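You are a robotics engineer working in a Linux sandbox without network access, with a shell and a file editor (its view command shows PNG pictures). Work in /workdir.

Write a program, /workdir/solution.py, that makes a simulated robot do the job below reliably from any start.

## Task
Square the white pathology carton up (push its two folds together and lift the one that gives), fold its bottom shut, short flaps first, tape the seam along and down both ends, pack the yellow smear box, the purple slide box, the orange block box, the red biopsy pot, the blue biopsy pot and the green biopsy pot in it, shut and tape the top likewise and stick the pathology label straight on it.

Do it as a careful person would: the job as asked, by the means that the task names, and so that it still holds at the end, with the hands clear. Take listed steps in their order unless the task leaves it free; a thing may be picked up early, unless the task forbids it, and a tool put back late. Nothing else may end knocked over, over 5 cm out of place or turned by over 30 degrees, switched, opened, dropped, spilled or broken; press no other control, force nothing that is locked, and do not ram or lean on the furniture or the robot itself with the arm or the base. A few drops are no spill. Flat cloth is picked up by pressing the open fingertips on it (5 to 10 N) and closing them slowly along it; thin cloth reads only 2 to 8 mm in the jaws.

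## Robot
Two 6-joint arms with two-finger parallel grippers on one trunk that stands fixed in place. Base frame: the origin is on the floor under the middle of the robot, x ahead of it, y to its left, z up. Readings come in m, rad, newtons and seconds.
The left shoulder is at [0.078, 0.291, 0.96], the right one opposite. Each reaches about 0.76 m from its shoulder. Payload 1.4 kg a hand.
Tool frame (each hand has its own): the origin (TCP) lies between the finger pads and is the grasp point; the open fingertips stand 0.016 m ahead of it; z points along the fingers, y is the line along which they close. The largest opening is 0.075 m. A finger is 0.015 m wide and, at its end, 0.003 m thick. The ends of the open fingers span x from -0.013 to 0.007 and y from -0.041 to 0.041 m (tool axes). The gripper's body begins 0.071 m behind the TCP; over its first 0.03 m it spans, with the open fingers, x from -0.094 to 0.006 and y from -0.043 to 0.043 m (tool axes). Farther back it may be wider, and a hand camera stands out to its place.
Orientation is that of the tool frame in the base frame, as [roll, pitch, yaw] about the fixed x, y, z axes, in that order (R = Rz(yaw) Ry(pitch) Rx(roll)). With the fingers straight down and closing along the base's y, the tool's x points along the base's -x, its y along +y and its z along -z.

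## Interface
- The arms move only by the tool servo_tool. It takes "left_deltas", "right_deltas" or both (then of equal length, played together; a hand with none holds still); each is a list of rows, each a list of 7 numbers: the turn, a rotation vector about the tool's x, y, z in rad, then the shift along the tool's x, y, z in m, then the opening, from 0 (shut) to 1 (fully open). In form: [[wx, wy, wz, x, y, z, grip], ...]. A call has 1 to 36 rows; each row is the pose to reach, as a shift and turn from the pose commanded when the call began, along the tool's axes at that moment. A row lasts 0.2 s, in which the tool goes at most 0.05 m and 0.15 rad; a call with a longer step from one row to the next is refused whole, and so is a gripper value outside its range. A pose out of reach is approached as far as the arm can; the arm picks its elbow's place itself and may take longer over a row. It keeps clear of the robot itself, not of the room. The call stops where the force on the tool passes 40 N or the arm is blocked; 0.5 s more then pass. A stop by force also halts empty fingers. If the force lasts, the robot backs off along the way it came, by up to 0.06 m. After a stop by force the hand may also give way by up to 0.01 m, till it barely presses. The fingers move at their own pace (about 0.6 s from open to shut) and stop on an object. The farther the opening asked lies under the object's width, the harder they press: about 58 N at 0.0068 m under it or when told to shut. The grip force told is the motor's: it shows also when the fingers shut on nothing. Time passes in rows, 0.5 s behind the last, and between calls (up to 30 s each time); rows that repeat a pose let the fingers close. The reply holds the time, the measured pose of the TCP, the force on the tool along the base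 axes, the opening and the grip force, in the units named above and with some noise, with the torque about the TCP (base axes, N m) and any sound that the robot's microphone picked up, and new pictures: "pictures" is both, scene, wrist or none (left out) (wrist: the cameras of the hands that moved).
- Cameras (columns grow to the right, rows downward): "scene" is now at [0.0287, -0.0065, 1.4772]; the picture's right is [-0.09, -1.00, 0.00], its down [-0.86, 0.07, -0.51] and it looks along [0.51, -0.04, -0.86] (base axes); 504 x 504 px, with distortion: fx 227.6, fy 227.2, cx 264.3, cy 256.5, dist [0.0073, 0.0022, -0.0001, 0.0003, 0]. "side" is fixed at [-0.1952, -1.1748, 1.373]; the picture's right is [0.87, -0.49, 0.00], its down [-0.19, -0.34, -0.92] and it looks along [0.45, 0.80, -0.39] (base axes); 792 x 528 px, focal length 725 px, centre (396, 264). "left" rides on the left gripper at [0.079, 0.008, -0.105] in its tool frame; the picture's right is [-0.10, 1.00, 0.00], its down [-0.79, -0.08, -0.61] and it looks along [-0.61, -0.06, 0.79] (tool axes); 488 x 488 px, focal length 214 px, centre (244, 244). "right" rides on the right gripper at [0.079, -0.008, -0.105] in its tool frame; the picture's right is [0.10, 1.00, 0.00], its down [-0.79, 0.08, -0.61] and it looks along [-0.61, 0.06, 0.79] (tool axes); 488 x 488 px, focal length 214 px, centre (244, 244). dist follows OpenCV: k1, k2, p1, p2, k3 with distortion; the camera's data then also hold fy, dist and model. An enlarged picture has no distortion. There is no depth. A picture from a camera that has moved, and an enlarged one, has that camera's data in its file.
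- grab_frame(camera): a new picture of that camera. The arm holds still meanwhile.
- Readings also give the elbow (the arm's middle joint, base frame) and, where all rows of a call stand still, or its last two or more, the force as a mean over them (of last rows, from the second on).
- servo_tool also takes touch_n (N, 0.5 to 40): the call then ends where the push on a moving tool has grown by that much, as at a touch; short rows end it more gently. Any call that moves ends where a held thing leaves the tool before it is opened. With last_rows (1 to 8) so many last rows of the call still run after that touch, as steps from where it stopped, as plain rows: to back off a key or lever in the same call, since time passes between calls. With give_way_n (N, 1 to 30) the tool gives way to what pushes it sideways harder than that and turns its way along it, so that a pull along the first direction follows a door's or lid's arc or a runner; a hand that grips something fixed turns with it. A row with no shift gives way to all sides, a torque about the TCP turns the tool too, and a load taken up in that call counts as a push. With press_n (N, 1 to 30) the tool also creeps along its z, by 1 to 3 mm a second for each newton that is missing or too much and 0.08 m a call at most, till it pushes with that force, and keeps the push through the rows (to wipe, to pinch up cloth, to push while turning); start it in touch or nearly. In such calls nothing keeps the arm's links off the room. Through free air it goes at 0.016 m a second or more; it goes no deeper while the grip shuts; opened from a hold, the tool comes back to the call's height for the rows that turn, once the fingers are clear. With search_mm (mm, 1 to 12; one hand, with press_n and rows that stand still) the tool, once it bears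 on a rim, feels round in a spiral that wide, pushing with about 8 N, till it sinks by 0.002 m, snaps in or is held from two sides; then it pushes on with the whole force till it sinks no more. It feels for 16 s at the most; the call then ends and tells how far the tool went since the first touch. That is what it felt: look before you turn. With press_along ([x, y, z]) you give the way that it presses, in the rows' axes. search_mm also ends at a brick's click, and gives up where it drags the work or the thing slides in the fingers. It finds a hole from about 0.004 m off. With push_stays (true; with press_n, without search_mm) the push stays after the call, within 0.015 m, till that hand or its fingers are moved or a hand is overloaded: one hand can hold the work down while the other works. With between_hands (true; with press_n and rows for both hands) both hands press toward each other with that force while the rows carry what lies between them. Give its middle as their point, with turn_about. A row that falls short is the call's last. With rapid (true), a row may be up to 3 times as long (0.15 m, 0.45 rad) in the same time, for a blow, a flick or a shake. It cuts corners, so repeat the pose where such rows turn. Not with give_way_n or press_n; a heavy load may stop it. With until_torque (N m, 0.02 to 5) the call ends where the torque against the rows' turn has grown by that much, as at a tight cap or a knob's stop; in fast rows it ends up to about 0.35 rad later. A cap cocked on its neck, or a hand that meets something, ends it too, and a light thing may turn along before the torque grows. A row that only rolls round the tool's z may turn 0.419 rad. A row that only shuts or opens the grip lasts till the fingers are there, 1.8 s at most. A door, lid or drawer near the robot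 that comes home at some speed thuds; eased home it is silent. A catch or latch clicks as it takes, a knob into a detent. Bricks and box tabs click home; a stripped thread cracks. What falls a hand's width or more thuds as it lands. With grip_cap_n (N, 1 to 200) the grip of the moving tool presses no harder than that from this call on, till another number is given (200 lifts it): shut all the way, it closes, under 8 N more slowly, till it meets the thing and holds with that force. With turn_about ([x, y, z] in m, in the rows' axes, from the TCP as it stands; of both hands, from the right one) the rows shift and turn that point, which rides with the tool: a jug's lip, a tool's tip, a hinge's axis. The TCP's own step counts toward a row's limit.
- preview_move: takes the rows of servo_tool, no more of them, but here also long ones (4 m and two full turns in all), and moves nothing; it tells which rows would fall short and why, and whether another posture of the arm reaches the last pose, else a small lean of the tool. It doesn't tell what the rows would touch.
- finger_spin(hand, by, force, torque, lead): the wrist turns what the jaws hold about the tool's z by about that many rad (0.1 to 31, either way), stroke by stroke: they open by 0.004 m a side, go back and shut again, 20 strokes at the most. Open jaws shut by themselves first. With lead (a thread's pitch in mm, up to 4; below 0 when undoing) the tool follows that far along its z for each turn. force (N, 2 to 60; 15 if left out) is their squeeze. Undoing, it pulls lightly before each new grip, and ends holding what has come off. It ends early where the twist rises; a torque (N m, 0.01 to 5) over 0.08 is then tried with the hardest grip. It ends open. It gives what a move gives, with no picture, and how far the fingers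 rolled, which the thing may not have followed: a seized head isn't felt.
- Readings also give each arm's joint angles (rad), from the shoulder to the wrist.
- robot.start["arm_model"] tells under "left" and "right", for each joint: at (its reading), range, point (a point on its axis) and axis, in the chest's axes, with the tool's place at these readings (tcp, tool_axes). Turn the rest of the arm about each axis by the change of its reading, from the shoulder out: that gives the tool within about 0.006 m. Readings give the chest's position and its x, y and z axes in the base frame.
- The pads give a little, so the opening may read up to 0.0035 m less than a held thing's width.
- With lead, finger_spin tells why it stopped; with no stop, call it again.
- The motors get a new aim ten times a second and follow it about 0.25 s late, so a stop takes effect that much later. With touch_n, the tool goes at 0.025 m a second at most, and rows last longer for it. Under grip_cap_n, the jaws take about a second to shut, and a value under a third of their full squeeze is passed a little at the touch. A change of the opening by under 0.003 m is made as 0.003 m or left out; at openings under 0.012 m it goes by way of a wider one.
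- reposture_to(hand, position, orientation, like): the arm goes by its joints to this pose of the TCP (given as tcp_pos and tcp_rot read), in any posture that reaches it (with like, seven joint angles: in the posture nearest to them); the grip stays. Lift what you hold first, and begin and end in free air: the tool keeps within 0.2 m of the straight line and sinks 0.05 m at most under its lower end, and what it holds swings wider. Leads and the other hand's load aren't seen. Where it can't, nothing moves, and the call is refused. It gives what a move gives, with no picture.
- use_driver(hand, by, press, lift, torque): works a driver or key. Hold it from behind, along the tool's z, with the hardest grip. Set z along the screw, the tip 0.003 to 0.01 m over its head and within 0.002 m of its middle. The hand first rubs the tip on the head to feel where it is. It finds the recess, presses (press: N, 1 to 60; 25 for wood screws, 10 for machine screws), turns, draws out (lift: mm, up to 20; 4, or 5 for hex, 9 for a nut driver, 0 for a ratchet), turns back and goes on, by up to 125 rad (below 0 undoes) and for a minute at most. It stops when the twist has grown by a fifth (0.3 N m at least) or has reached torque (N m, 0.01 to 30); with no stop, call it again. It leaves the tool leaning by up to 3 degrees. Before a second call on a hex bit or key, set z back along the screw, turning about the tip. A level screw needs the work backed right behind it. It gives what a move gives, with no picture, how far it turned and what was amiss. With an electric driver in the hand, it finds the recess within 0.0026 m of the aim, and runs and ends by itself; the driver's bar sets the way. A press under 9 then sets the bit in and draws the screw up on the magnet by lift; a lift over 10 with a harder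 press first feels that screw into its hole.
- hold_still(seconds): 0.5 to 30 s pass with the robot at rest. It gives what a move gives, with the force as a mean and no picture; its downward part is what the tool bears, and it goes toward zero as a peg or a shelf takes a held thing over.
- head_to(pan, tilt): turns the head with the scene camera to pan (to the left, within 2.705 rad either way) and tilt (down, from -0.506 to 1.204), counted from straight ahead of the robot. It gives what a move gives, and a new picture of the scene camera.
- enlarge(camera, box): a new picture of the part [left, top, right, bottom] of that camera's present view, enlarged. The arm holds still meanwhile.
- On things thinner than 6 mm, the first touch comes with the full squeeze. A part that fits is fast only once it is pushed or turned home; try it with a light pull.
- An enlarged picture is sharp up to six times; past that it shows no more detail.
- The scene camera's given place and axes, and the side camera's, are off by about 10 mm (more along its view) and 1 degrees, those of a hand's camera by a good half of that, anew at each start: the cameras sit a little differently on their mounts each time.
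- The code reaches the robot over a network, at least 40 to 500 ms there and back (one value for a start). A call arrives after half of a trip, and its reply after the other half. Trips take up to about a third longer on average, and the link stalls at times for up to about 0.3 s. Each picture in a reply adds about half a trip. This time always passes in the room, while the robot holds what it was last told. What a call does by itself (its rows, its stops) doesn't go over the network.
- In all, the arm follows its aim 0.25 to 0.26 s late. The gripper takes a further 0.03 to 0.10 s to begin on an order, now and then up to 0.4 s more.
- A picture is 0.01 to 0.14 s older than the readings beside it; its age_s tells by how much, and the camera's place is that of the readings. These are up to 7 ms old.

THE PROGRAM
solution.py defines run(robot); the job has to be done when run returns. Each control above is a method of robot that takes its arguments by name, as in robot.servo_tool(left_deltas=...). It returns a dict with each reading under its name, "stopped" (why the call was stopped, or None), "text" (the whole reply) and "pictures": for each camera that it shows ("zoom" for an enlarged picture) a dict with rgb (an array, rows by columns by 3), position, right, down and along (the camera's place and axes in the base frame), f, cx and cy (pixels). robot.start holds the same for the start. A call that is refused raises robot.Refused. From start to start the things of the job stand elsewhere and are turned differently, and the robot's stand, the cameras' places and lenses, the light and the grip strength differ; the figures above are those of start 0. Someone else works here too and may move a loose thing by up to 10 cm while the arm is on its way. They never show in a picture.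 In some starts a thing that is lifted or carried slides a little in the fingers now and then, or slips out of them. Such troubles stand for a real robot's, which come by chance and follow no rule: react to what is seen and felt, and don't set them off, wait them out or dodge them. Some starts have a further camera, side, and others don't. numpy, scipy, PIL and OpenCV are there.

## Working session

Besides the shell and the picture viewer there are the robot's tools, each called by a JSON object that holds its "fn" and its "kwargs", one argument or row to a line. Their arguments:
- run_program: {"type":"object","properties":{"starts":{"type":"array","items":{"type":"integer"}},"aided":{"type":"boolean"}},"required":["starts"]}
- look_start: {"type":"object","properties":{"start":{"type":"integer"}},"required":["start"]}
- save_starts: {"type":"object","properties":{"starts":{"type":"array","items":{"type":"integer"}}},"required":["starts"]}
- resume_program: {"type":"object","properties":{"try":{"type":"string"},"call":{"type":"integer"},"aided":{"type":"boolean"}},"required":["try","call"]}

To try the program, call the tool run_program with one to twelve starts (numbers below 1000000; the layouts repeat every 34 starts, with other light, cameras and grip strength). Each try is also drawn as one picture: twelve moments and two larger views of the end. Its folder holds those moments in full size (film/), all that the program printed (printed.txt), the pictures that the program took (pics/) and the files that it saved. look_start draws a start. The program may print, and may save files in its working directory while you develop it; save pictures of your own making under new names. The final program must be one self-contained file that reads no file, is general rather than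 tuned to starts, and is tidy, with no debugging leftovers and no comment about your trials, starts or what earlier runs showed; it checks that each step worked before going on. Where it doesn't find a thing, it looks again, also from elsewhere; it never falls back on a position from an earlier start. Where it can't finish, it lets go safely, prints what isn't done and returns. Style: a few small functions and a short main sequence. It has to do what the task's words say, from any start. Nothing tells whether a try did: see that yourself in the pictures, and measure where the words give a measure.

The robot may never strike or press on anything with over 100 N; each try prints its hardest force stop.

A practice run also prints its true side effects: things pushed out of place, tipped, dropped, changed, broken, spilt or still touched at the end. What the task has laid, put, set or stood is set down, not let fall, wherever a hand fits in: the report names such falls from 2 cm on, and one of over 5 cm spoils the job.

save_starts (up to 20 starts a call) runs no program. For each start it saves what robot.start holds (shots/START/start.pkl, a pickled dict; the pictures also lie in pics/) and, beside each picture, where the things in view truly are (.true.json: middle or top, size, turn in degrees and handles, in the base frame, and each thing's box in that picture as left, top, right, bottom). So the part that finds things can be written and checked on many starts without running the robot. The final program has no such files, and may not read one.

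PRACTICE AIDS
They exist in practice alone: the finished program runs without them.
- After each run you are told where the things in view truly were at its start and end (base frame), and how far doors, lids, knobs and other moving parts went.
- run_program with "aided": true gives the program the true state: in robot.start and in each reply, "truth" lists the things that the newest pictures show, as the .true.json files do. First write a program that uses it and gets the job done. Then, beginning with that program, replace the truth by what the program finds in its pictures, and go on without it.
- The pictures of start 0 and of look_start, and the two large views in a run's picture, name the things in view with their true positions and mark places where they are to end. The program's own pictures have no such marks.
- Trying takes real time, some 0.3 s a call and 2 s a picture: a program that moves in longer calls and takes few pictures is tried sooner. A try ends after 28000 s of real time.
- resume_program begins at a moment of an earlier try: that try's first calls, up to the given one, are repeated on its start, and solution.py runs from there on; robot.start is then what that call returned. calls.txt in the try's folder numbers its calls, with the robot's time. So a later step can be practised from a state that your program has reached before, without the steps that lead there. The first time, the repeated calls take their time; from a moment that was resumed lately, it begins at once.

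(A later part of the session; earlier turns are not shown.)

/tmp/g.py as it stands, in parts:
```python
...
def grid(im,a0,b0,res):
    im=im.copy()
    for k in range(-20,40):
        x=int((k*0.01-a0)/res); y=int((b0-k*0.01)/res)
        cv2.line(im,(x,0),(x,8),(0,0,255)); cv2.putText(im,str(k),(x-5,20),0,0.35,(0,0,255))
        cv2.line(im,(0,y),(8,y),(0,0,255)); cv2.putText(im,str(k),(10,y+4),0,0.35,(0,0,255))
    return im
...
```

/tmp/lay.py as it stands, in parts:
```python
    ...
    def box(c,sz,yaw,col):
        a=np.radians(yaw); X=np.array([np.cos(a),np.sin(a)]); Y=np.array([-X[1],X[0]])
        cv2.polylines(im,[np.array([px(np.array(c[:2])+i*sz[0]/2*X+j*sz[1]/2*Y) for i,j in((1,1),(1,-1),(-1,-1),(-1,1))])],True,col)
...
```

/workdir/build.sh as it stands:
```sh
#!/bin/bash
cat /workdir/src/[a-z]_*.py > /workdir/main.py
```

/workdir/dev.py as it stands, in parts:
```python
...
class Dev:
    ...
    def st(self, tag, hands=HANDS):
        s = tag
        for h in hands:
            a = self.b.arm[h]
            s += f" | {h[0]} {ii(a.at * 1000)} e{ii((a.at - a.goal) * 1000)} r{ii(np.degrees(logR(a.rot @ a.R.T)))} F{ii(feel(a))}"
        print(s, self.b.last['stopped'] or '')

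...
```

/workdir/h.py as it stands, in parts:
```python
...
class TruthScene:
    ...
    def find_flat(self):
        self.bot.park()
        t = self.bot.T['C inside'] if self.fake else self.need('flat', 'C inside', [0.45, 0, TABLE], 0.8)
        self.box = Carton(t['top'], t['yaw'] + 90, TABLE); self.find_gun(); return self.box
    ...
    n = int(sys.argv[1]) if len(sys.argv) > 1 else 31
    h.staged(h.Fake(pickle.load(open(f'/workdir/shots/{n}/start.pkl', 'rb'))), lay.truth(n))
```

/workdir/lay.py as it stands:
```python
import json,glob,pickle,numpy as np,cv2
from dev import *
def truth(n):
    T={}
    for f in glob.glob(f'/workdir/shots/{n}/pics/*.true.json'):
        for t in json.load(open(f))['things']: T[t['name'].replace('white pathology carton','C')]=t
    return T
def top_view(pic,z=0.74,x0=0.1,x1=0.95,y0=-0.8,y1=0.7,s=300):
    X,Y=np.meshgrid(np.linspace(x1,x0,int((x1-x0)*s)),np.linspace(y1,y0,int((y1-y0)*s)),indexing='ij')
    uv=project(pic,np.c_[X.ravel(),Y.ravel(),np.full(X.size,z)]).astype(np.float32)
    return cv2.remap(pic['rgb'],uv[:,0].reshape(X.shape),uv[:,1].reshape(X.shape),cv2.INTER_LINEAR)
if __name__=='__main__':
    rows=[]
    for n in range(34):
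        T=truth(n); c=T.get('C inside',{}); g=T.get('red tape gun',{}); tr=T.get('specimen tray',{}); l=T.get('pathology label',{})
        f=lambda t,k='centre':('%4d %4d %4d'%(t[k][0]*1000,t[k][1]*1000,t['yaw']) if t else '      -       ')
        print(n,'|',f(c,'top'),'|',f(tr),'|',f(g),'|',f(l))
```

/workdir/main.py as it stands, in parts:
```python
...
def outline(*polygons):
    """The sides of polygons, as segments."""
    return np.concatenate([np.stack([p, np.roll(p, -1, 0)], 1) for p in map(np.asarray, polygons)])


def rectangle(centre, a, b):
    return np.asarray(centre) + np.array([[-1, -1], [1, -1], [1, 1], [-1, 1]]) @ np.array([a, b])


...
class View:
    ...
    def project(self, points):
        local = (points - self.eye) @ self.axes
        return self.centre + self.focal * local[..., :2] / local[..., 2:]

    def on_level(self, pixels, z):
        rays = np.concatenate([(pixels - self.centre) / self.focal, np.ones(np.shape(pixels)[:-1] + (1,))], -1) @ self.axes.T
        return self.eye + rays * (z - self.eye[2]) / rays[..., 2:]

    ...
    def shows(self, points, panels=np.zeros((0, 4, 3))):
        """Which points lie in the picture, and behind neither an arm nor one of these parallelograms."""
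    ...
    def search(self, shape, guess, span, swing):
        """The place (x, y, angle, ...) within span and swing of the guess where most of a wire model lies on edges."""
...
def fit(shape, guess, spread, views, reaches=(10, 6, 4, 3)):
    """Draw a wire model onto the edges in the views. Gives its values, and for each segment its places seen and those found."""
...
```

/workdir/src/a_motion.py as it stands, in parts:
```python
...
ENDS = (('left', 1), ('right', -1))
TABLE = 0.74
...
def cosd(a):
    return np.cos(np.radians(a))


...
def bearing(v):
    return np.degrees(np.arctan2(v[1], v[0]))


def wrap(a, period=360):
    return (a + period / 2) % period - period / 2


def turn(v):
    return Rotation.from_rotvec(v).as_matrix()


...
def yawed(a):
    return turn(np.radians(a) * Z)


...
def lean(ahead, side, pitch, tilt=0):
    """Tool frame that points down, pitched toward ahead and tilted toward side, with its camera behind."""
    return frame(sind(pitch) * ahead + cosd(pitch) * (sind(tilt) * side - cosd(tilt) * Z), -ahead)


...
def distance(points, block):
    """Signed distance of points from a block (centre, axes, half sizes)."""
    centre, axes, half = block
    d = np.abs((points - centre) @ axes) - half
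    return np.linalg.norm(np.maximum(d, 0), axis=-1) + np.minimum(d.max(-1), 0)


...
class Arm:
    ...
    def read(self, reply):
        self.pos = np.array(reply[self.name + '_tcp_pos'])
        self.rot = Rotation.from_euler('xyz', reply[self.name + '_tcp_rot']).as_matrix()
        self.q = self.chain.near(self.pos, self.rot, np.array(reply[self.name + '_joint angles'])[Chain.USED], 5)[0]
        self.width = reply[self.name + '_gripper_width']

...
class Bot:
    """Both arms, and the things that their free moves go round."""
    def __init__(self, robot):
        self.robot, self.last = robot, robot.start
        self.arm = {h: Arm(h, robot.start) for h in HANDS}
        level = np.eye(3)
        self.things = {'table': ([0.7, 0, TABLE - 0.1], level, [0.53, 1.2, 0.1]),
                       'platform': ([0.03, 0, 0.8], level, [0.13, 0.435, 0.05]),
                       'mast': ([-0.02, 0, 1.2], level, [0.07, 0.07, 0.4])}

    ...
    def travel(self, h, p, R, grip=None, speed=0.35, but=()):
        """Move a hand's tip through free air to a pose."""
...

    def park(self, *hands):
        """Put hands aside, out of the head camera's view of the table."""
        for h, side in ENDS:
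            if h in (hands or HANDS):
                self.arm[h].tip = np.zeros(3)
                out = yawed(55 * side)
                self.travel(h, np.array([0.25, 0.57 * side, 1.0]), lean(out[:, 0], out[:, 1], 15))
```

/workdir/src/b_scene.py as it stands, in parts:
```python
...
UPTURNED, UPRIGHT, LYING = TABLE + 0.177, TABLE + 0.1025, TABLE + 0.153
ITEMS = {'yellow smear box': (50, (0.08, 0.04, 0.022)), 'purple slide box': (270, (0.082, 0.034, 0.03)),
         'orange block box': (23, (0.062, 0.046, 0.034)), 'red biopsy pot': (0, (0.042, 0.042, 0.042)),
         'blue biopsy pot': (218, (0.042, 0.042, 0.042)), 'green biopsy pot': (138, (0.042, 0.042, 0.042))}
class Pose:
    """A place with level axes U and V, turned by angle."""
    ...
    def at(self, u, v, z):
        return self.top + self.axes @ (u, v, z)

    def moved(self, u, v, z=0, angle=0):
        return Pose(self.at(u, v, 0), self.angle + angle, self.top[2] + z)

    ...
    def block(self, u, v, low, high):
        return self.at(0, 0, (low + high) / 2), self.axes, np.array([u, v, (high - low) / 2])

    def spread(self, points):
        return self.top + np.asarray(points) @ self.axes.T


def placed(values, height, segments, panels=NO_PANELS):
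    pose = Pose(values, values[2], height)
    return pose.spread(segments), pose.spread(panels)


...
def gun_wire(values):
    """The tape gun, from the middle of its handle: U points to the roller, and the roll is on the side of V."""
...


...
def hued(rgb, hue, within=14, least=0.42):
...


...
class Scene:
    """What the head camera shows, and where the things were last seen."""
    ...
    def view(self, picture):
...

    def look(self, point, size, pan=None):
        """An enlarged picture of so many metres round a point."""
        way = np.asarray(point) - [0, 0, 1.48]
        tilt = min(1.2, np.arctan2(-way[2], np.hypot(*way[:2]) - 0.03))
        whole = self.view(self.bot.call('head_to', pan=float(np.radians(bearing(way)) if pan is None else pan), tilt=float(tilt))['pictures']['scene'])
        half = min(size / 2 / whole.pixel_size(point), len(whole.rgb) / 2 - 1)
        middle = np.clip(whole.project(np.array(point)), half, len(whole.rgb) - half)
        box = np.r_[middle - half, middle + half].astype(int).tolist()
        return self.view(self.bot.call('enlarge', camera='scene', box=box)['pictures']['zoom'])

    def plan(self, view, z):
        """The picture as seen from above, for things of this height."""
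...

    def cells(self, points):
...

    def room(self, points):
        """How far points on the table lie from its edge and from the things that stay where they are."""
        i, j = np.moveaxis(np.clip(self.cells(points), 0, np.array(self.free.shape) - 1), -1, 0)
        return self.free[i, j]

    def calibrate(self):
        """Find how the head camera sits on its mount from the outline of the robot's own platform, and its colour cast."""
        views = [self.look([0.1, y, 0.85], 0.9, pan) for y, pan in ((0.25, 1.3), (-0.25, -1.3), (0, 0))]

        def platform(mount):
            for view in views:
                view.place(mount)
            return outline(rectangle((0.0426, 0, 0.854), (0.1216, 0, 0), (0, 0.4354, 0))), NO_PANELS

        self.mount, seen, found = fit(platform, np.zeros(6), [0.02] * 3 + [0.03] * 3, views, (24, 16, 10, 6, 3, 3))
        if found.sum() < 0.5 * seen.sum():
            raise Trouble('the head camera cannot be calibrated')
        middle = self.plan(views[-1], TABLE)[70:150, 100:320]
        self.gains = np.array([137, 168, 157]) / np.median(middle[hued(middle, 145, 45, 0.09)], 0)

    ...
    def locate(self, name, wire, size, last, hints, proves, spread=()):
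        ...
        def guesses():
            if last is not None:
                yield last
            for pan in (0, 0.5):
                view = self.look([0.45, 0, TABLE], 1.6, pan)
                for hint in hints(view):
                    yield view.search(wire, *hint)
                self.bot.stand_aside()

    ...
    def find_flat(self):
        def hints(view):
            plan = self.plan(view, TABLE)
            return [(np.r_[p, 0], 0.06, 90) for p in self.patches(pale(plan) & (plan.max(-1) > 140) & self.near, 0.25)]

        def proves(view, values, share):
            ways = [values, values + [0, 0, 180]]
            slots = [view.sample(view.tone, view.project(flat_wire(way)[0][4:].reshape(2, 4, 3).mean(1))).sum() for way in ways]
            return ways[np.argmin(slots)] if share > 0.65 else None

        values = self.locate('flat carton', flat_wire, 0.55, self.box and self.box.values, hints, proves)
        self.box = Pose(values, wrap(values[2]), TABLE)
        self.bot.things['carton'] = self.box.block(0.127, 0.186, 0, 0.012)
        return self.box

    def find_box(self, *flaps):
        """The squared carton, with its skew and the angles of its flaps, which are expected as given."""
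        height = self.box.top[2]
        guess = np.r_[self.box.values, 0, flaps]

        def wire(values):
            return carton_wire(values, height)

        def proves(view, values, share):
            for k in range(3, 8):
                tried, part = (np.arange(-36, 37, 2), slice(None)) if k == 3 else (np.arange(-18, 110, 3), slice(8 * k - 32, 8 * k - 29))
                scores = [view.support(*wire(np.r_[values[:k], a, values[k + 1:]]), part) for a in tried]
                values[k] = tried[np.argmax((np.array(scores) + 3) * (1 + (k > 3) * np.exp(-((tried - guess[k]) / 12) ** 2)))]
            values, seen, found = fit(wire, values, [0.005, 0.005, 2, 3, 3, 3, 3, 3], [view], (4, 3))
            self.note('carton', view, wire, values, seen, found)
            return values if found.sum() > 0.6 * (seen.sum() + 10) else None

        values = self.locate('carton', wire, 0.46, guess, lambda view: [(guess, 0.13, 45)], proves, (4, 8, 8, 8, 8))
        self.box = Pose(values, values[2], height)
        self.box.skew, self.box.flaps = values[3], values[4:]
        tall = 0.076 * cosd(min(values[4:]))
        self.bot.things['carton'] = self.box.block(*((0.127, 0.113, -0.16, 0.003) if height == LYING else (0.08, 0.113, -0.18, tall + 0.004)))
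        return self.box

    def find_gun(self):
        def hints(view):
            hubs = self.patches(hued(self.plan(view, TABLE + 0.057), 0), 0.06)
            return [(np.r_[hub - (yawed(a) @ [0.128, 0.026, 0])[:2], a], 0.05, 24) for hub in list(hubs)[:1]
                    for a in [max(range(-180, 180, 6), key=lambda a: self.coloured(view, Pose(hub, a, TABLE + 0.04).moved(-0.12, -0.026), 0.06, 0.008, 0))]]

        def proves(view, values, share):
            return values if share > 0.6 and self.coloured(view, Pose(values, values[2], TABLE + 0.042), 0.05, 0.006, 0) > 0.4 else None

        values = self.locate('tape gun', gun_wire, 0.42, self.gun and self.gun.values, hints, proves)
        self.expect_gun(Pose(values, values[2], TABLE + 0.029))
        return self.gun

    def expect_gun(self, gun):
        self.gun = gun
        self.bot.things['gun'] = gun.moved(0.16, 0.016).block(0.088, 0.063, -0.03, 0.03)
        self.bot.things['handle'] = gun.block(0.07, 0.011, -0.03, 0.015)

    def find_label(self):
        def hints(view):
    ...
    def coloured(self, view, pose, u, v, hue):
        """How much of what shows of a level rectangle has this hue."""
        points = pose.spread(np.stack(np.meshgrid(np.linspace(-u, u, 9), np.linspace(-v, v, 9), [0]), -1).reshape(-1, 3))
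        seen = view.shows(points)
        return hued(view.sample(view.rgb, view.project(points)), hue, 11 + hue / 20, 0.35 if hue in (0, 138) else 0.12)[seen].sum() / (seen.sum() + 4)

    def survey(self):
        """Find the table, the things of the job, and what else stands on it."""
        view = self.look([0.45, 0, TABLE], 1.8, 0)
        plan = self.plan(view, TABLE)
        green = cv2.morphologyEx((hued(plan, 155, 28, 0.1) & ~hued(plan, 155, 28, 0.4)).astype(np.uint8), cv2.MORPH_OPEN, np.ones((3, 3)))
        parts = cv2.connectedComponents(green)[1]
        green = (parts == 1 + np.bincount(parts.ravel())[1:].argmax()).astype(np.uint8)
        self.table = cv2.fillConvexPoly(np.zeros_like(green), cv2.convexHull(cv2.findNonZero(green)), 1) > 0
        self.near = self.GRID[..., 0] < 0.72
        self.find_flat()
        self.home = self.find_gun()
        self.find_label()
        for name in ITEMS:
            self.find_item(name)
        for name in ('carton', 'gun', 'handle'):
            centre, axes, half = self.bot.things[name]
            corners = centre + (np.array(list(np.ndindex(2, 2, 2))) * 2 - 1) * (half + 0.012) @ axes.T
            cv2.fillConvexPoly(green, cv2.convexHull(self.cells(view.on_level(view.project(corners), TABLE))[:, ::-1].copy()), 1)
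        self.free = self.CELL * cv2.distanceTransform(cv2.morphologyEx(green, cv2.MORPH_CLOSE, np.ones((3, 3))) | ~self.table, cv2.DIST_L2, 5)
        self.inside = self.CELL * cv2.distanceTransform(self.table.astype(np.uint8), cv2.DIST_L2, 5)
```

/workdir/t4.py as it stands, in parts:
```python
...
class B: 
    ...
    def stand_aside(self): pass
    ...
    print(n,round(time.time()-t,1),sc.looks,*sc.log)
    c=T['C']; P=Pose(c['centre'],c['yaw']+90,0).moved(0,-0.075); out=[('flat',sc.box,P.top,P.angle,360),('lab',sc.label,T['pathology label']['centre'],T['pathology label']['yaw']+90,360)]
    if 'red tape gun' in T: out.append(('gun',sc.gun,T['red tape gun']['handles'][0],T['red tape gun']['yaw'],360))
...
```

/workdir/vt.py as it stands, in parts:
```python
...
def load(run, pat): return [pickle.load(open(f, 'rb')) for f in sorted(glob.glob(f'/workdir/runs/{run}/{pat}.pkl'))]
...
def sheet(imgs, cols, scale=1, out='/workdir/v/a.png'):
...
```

```bash
cd /workdir; cp -r src /workdir/old_src7; python - <<'P'
f='src/a_motion.py'; s=open(f).read()
s=s.replace("""'platform': ([0.03, 0, 0.8], level, [0.13, 0.435, 0.05])""","""'platform': ([0.0426, 0, 0.819], level, [0.1216, 0.4354, 0.035])""")
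i=s.index("    def park(self")
s=s[:i]+'''    def park(self, *hands):
        """Put hands aside, out of the head camera's view of the table; if none are named, those that are free."""
        for h, side in ENDS:
            arm, out = self.arm[h], yawed(55 * side)
            place = np.array([0.25, 0.57 * side, 1.0])
            if (h in hands or not (hands or arm.weight or arm.push.any())) and np.linalg.norm(arm.p - place) > 0.01:
                arm.tip = np.zeros(3)
                self.travel(h, place, lean(out[:, 0], out[:, 1], 15))
'''
open(f,'w').write(s)
f='src/b_scene.py'; s=open(f).read()
s=s.replace("self.bot.stand_aside()","self.bot.park()")
i=s.index("    def room(self"); j=s.index("    def calibrate")
s=s[:i]+'''    def room(self, points, firm, avoid):
        """How far the points keep from what stands on the table and from the blocks to avoid; the firm ones also from its edge."""
        i, j = np.moveaxis(np.clip(self.cells(points), 0, np.array(self.free.shape) - 1), -1, 0)
        gaps = [self.free[i, j], self.inside[i, j] + np.where(firm, 0.04, 1), *(distance(points, block) for block in avoid)]
        return np.min(gaps, axis=(0, -1))

    def lack(self, places, u, v):
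        """For places (x, y, angle) of a rectangle on the table, how much room is wanting."""
        points = poses_spread(places, patch(u, v, TABLE + 0.025))
        gun = [self.bot.things[name] for name in ('gun', 'handle') if name in self.bot.things]
        return (0.04 - self.room(points, True, gun)).clip(0)

    def spot(self, wanted, u, v, swing=0):
        """The pose next to the wanted one that has room for a rectangle."""
        line = np.arange(-0.15, 0.151, 0.01)
        offsets = grid(line, line, np.arange(-swing, swing + 1, 5))
        cost = np.linalg.norm(offsets * [1, 1, 0.002], axis=1) + 8 * self.lack(wanted.values + offsets, u, v)
        values = wanted.values + offsets[cost.argmin()]
        return Pose(values, values[2], wanted.top[2])

'''+s[j:]
s=s.replace('''def placed(values''','''def grid(*lines):
    return np.stack(np.meshgrid(*lines), -1).reshape(-1, len(lines))


def patch(u, v, z=0):
    return grid(np.linspace(-u, u, 9), np.linspace(-v, v, 9), [z])


def poses_spread(places, points):
    """The points as they lie for each of many places (x, y, angle)."""
    return places[:, None] * [1, 1, 0] + points @ turn(np.radians(-places[:, 2:]) * Z)


def placed(values''',1)
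s=s.replace("pose.spread(np.stack(np.meshgrid(np.linspace(-u, u, 9), np.linspace(-v, v, 9), [0]), -1).reshape(-1, 3))","pose.spread(patch(u, v))")
s=s.replace("""        self.box = Pose(values, wrap(values[2]), TABLE)
        self.bot.things['carton'] = self.box.block(0.127, 0.186, 0, 0.012)
        return self.box
""","""        return self.expect_box(Pose(values, wrap(values[2]), TABLE))
""")
i=s.index("        self.box = Pose(values, values[2], height)"); j=s.index("    def find_gun")
s=s[:i]+'''        return self.expect_box(Pose(values, values[2], height), *values[3:])

    def expect_box(self, box, skew=0, *flaps):
        self.box, self.skew, self.flaps = box, skew, np.array(flaps)
        standing = 0.08, 0.113, -0.18, 0.004 + 0.076 * cosd(min(flaps, default=0))
        self.bot.things['carton'] = box.block(*{TABLE: (0.127, 0.186, 0, 0.012), LYING: (0.127, 0.113, -0.16, 0.003)}.get(box.top[2], standing))
        return box

'''+s[j:]
s=s.replace("""        self.expect_gun(Pose(values, values[2], TABLE + 0.029))
        return self.gun
""","""        return self.expect_gun(Pose(values, values[2], TABLE + 0.029))
""")
s=s.replace("""gun.block(0.07, 0.011, -0.03, 0.015)
""","""gun.block(0.07, 0.011, -0.03, 0.015)
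        return gun
""")
i=s.index("        self.free = self.CELL")
s=s[:i]+'''        self.free = self.depth(cv2.morphologyEx(green, cv2.MORPH_CLOSE, np.ones((3, 3))) | ~self.table)
        self.inside = self.depth(self.table)
'''
s=s.replace('''    def room(self''','''    def depth(self, mask):
        """How deep each cell lies in the mask."""
        inner, outer = (cv2.distanceTransform(m.astype(np.uint8), cv2.DIST_L2, 5) for m in (mask > 0, mask == 0))
        return self.CELL * (inner - outer)

    def room(self''')
open(f,'w').write(s)
P
cat > mkfake.py <<'P'
"""approximate survey results for all layouts, from the start pictures"""
from t4 import *
import lay, os
os.makedirs('fake',exist_ok=True); imgs=[]
for n in range(34):
    start=pickle.load(open(f'shots/{n}/start.pkl','rb')); st=start['pictures']['scene']; K=np.array([[st['f'],0,st['cx']-.5],[0,st['fy'],st['cy']-.5],[0,0,1]])
    bot=Bot(type('R',(),{'start':start})); T=lay.truth(n); sc=Scene(bot); sc.note=lambda *a:None
    pic=dict(st,rgb=cv2.undistort(st['rgb'],K,np.array(st['dist']))); v=sc.view(pic)
    def plat(x): v.place(x); return outline(rectangle([0.0426,0,0.854],[0.1216,0,0],[0,0.4354,0])),NOP
    sc.mount=fit(plat,np.zeros(6),[.02]*3+[.03]*3,[v],(12,8,5,3,3))[0]; v=sc.view(pic)
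    mid=sc.plan(v,TABLE)[70:150,100:320]; sc.gains=np.array([137,168,157])/np.median(mid[hued(mid,145,45,0.09)],0); v=sc.view(pic); plan=sc.plan(v,TABLE)
    hidden=~v.shows((sc.GRID+TABLE*Z).reshape(-1,3)).reshape(plan.shape[:2])
    green=cv2.morphologyEx((hued(plan,155,28,0.1)&~hued(plan,155,28,0.4)).astype(np.uint8),cv2.MORPH_OPEN,np.ones((3,3)))
    cnt,parts,stats,_=cv2.connectedComponentsWithStats(green); green=np.isin(parts,1+np.where(stats[1:,4]>1200)[0]).astype(np.uint8)
    table=cv2.fillConvexPoly(np.zeros_like(green),cv2.convexHull(cv2.findNonZero(green)),1)
    table=cv2.fillConvexPoly(table,cv2.boxPoints(cv2.minAreaRect(cv2.findNonZero(table))).astype(np.int32),1)>0
    c=T['C inside']; sc.expect_box(Pose(c['top'],c['yaw']+90,TABLE).moved(0.0445,-0.075)); l=T['pathology label']; lab=Pose(l['centre'],l['yaw']+90,0.815)
    g=(sc.box.at(0,-0.26,0)+lab.at(0,0.2,0))/2; best=None
    for a in (-30,0,30):
        x=v.search(gun_wire,np.r_[g[0]-0.09,g[1],a],0.12,15); x,se,fo=fit(gun_wire,x,[.01,.01,4],[v],(4,3)); P=Pose(x,x[2],0.782)
        s=fo.sum()/(se.sum()+8)+sc.coloured(v,P,0.05,0.006,0)+sc.coloured(v,P.moved(.128,.026,.015),.02,.02,0)
        if best is None or s>best[0]: best=s,x
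    sc.expect_gun(Pose(best[1],best[1][2],0.769)); items={k:Pose(T[k]['centre'],T[k]['yaw'],0.744+ITEMS[k][1][2]) for k in ITEMS if k in T}
    G=green|(hidden&(sc.GRID[...,0]<0.68))
    def paint(block,val,pad=0.012):
        centre,axes,half=block; corners=centre+(np.array(list(np.ndindex(2,2,2)))*2-1)*(half+pad)@axes.T
        cv2.fillConvexPoly(G,cv2.convexHull(sc.cells(v.on_level(v.project(corners),TABLE))[:,::-1].copy()),val)
    for k in('carton','gun','handle'): paint(bot.things[k],1)
    G=cv2.morphologyEx(G,cv2.MORPH_CLOSE,np.ones((5,5))); paint(lab.moved(.025,0).block(.06,.06,-.075,0),0,0)
    pts=np.array([p.top for p in items.values()]); tr=T.get('specimen tray'); 
    if tr is None: d=np.linalg.svd(pts[:,:2]-pts[:,:2].mean(0))[2]; tr={'centre':pts.mean(0),'yaw':bearing(d[1])}
    paint(Pose(tr['centre'],tr['yaw'],TABLE).block(.1,.14,0,.012),0,0)
    D=dict(box=sc.box,gun=sc.gun,label=lab,items=items,free=sc.depth(G|~table),inside=sc.depth(table)); pickle.dump(D,open(f'fake/{n}.pkl','wb'))
    im=np.ascontiguousarray((plan*(0.35+0.65*((D['free']>0)&table)[...,None])).clip(0,255).astype(np.uint8))
    for a,b in gun_wire(sc.gun.values)[0]: cv2.line(im,*(tuple(int(q) for q in sc.cells(p)[::-1]) for p in(a,b)),(255,0,255))
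    im=np.ascontiguousarray(im[:170][::-1,::-1]); cv2.putText(im,f'{n} {len(items)} {best[0]:.1f}',(2,14),0,.5,(255,255,0)); imgs.append(im)
sheet(imgs,5,0.85)
P
./build.sh; python mkfake.py
```

```text
(no output)
```

View /workdir/v/a.png

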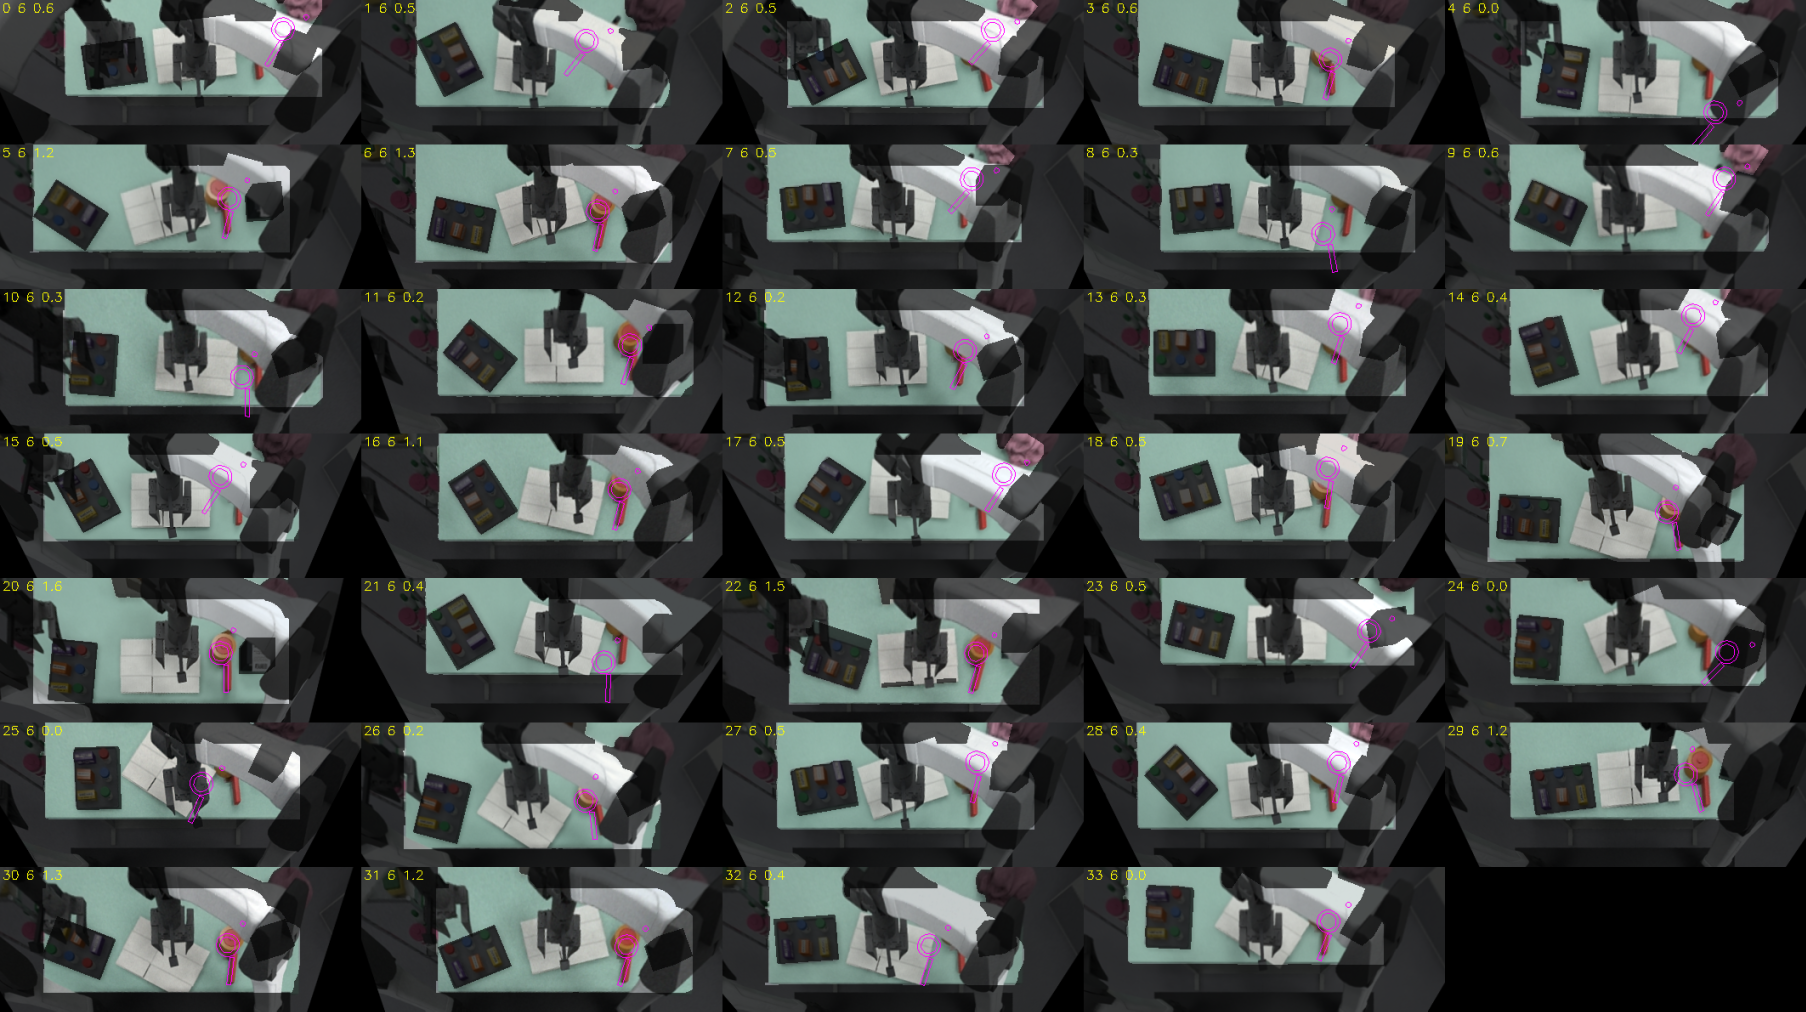

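```bash
cd /workdir; python - <<'P'
s=open('mkfake.py').read()
s=s.replace("c=T['C inside']; sc.expect_box(Pose(c['top'],c['yaw']+90,TABLE).moved(0.0445,-0.075))","c=T['C']; sc.expect_box(Pose(c['centre'],c['yaw']+90,TABLE).moved(0,-0.075))")
i=s.index("    g=(sc.box"); j=s.index("    sc.expect_gun")
s=s[:i]+'''    red=(hued(sc.plan(v,0.775),2,13,0.45)&(sc.GRID[...,1]<sc.box.top[1]-0.1)&(sc.GRID[...,1]>lab.top[1])&table&(sc.GRID[...,0]<0.6)).astype(np.uint8)
    red=cv2.morphologyEx(red,cv2.MORPH_OPEN,np.ones((3,3))); Q=sc.GRID[red>0][:,:2]
    if len(Q)<12: Q=np.array([[lab.top[0]-0.15+t,lab.top[1]+0.14] for t in np.arange(0,.1,.004)])
    Q=Q[Q[:,0]<Q[:,0].min()+0.11]; d=np.linalg.svd(Q-Q.mean(0))[2][0]; d*=np.sign(d[0])
    if np.ptp(Q[:,0])<0.05 or d[0]<0.85: d=np.array([1.,0])
    e=Q.mean(0)+d*((Q-Q.mean(0))@d).min(); best=(len(Q),np.r_[e+0.06*d,bearing(d)]); g=T.get('red tape gun')
    if g: best=(0,np.r_[g['handles'][0][:2],g['yaw']])
'''+s[j:]
s=s.replace("sheet(imgs,5,0.85)","sheet(imgs,6,0.6)")
open('mkfake.py','w').write(s)
P
python mkfake.py
```

```text
Traceback (most recent call last):
  File "/workdir/mkfake.py", line 17, in <module>
    c=T['C']; sc.expect_box(Pose(c['centre'],c['yaw']+90,TABLE).moved(0,-0.075)); l=T['pathology label']; lab=Pose(l['centre'],l['yaw']+90,0.815)
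      ~^^^^^
KeyError: 'C'
```

View /workdir/v/a.png

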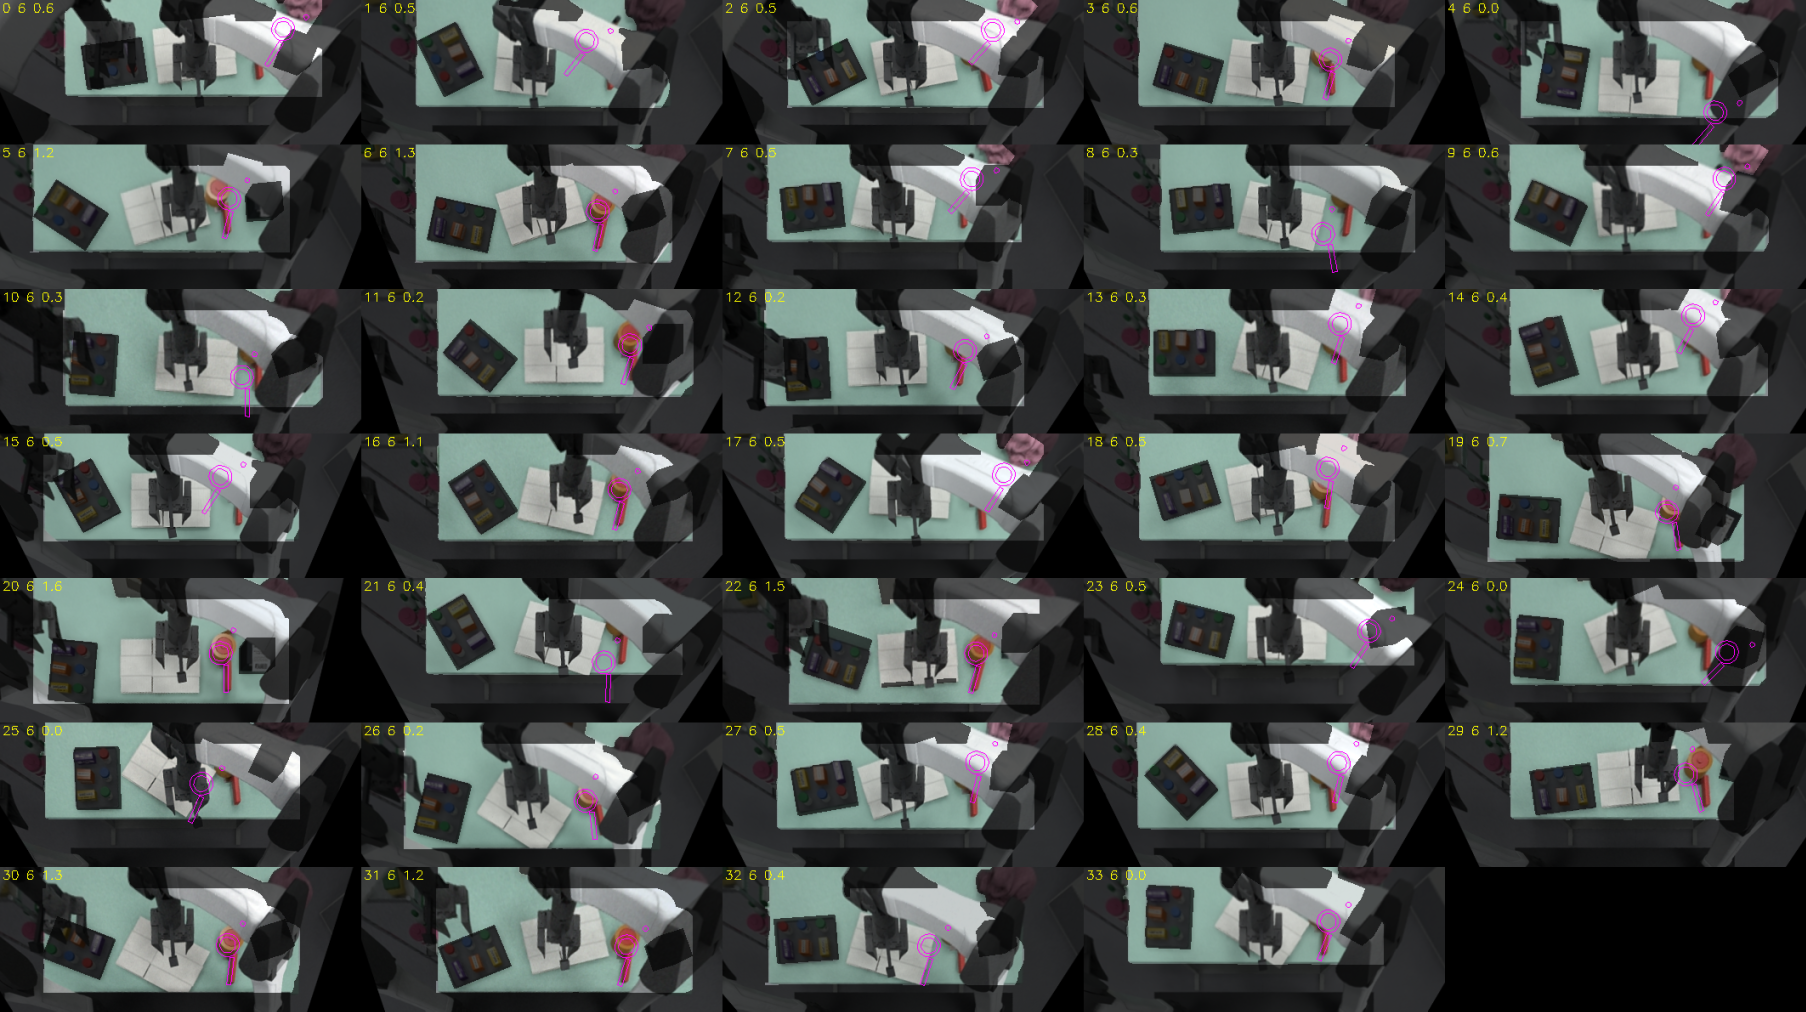

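```bash
cd /workdir; sed -i "s/c=T\['C'\]; sc.expect_box(Pose(c\['centre'\],c\['yaw'\]+90,TABLE).moved(0,-0.075))/c=T.get('C'); c2=T['C inside']; sc.expect_box(Pose(c['centre'],c['yaw']+90,TABLE).moved(0,-0.075) if c else Pose(c2['top'],c2['yaw']+90,TABLE).moved(0.0445,-0.075))/" mkfake.py; python mkfake.py; python - <<'P'
import pickle,numpy as np
from main import *
for n in range(34):
    D=pickle.load(open(f'fake/{n}.pkl','rb')); i=(D['inside'][:,212]>0).argmax()
    print(n,*[np.round(D[k].values*[100,100,1]).astype(int) for k in('box','gun','label')],round(0.1+i*.004,2),end=' | ' if n%2==0 else '\n')
P
```

```text
0 [53 -7  7] [ 45 -35   7] [ 48 -50 -20] 0.32 | 1 [52  8 84] [ 41 -31   0] [ 49 -44   5] 0.27
2 [48 -5 11] [ 40 -37  17] [ 46 -51  -9] 0.27 | 3 [44 -2 -8] [ 38 -30   2] [ 50 -46 -16] 0.28
4 [37 -6 -3] [ 36 -38  -5] [ 38 -58  29] 0.22 | 5 [47  7 16] [ 41 -21   9] [ 45 -37   4] 0.27
6 [47  0 18] [ 34 -27 -12] [ 42 -46  15] 0.22 | 7 [ 48   4 -12] [ 43 -27   0] [ 53 -40   0] 0.32
8 [ 44  -8 -14] [ 39 -37  -7] [ 43 -54 -16] 0.27 | 9 [49 -4  7] [ 39 -37   0] [ 49 -51 -16] 0.28
10 [41 -8 -5] [ 38 -35   6] [ 41 -51  17] 0.22 | 11 [ 46 -10   0] [ 44 -41  -1] [ 46 -54   0] 0.27
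12 [45  7  2] [ 37 -26  -5] [ 40 -43  17] 0.23 | 13 [ 47  -6 -16] [ 39 -35   5] [ 48 -51 -11] 0.28
14 [49 -4 12] [ 42 -36   8] [ 50 -50   9] 0.28 | 15 [46  4  0] [ 40 -26   1] [ 46 -39   0] 0.27
16 [ 46  -9 -13] [ 39 -36  -9] [ 49 -57  17] 0.27 | 17 [51 -4 -4] [ 38 -36   5] [ 43 -52 -31] 0.28
18 [52 -2 12] [ 39 -28  -6] [ 48 -48 -10] 0.27 | 19 [ 33   5 -17] [ 29 -24   0] [ 31 -40 -27] 0.18
20 [36 10  0] [ 30 -22   1] [ 36 -34   0] 0.19 | 21 [ 48  -8 -18] [ 42 -37  -6] [ 46 -54  -1] 0.32
22 [44 -7  4] [ 30 -34 -14] [ 46 -53  -1] 0.18 | 23 [ 52 -11  -1] [ 40 -41   0] [ 49 -55   9] 0.37
24 [51 -2 23] [ 39 -37  -1] [ 40 -51 -14] 0.27 | 25 [ 53   5 -33] [ 44 -25   7] [ 55 -39 -24] 0.32
26 [ 35   8 -33] [ 35 -25  26] [ 40 -44  26] 0.18 | 27 [49  0 18] [ 38 -32   2] [ 49 -47  -6] 0.28
28 [46 -2  6] [ 41 -31   6] [ 47 -45 -17] 0.28 | 29 [51 -6  5] [ 43 -36   6] [ 54 -51 -13] 0.32
30 [ 34   8 -28] [ 28 -24  -7] [ 38 -41  18] 0.19 | 31 [ 43 -11  13] [ 29 -38  -8] [ 34 -57  18] 0.19
32 [ 39   6 -16] [ 34 -26  -2] [ 40 -42   8] 0.22 | 33 [ 50   1 -33] [ 41 -27  -4] [ 47 -43 -30] 0.32
```

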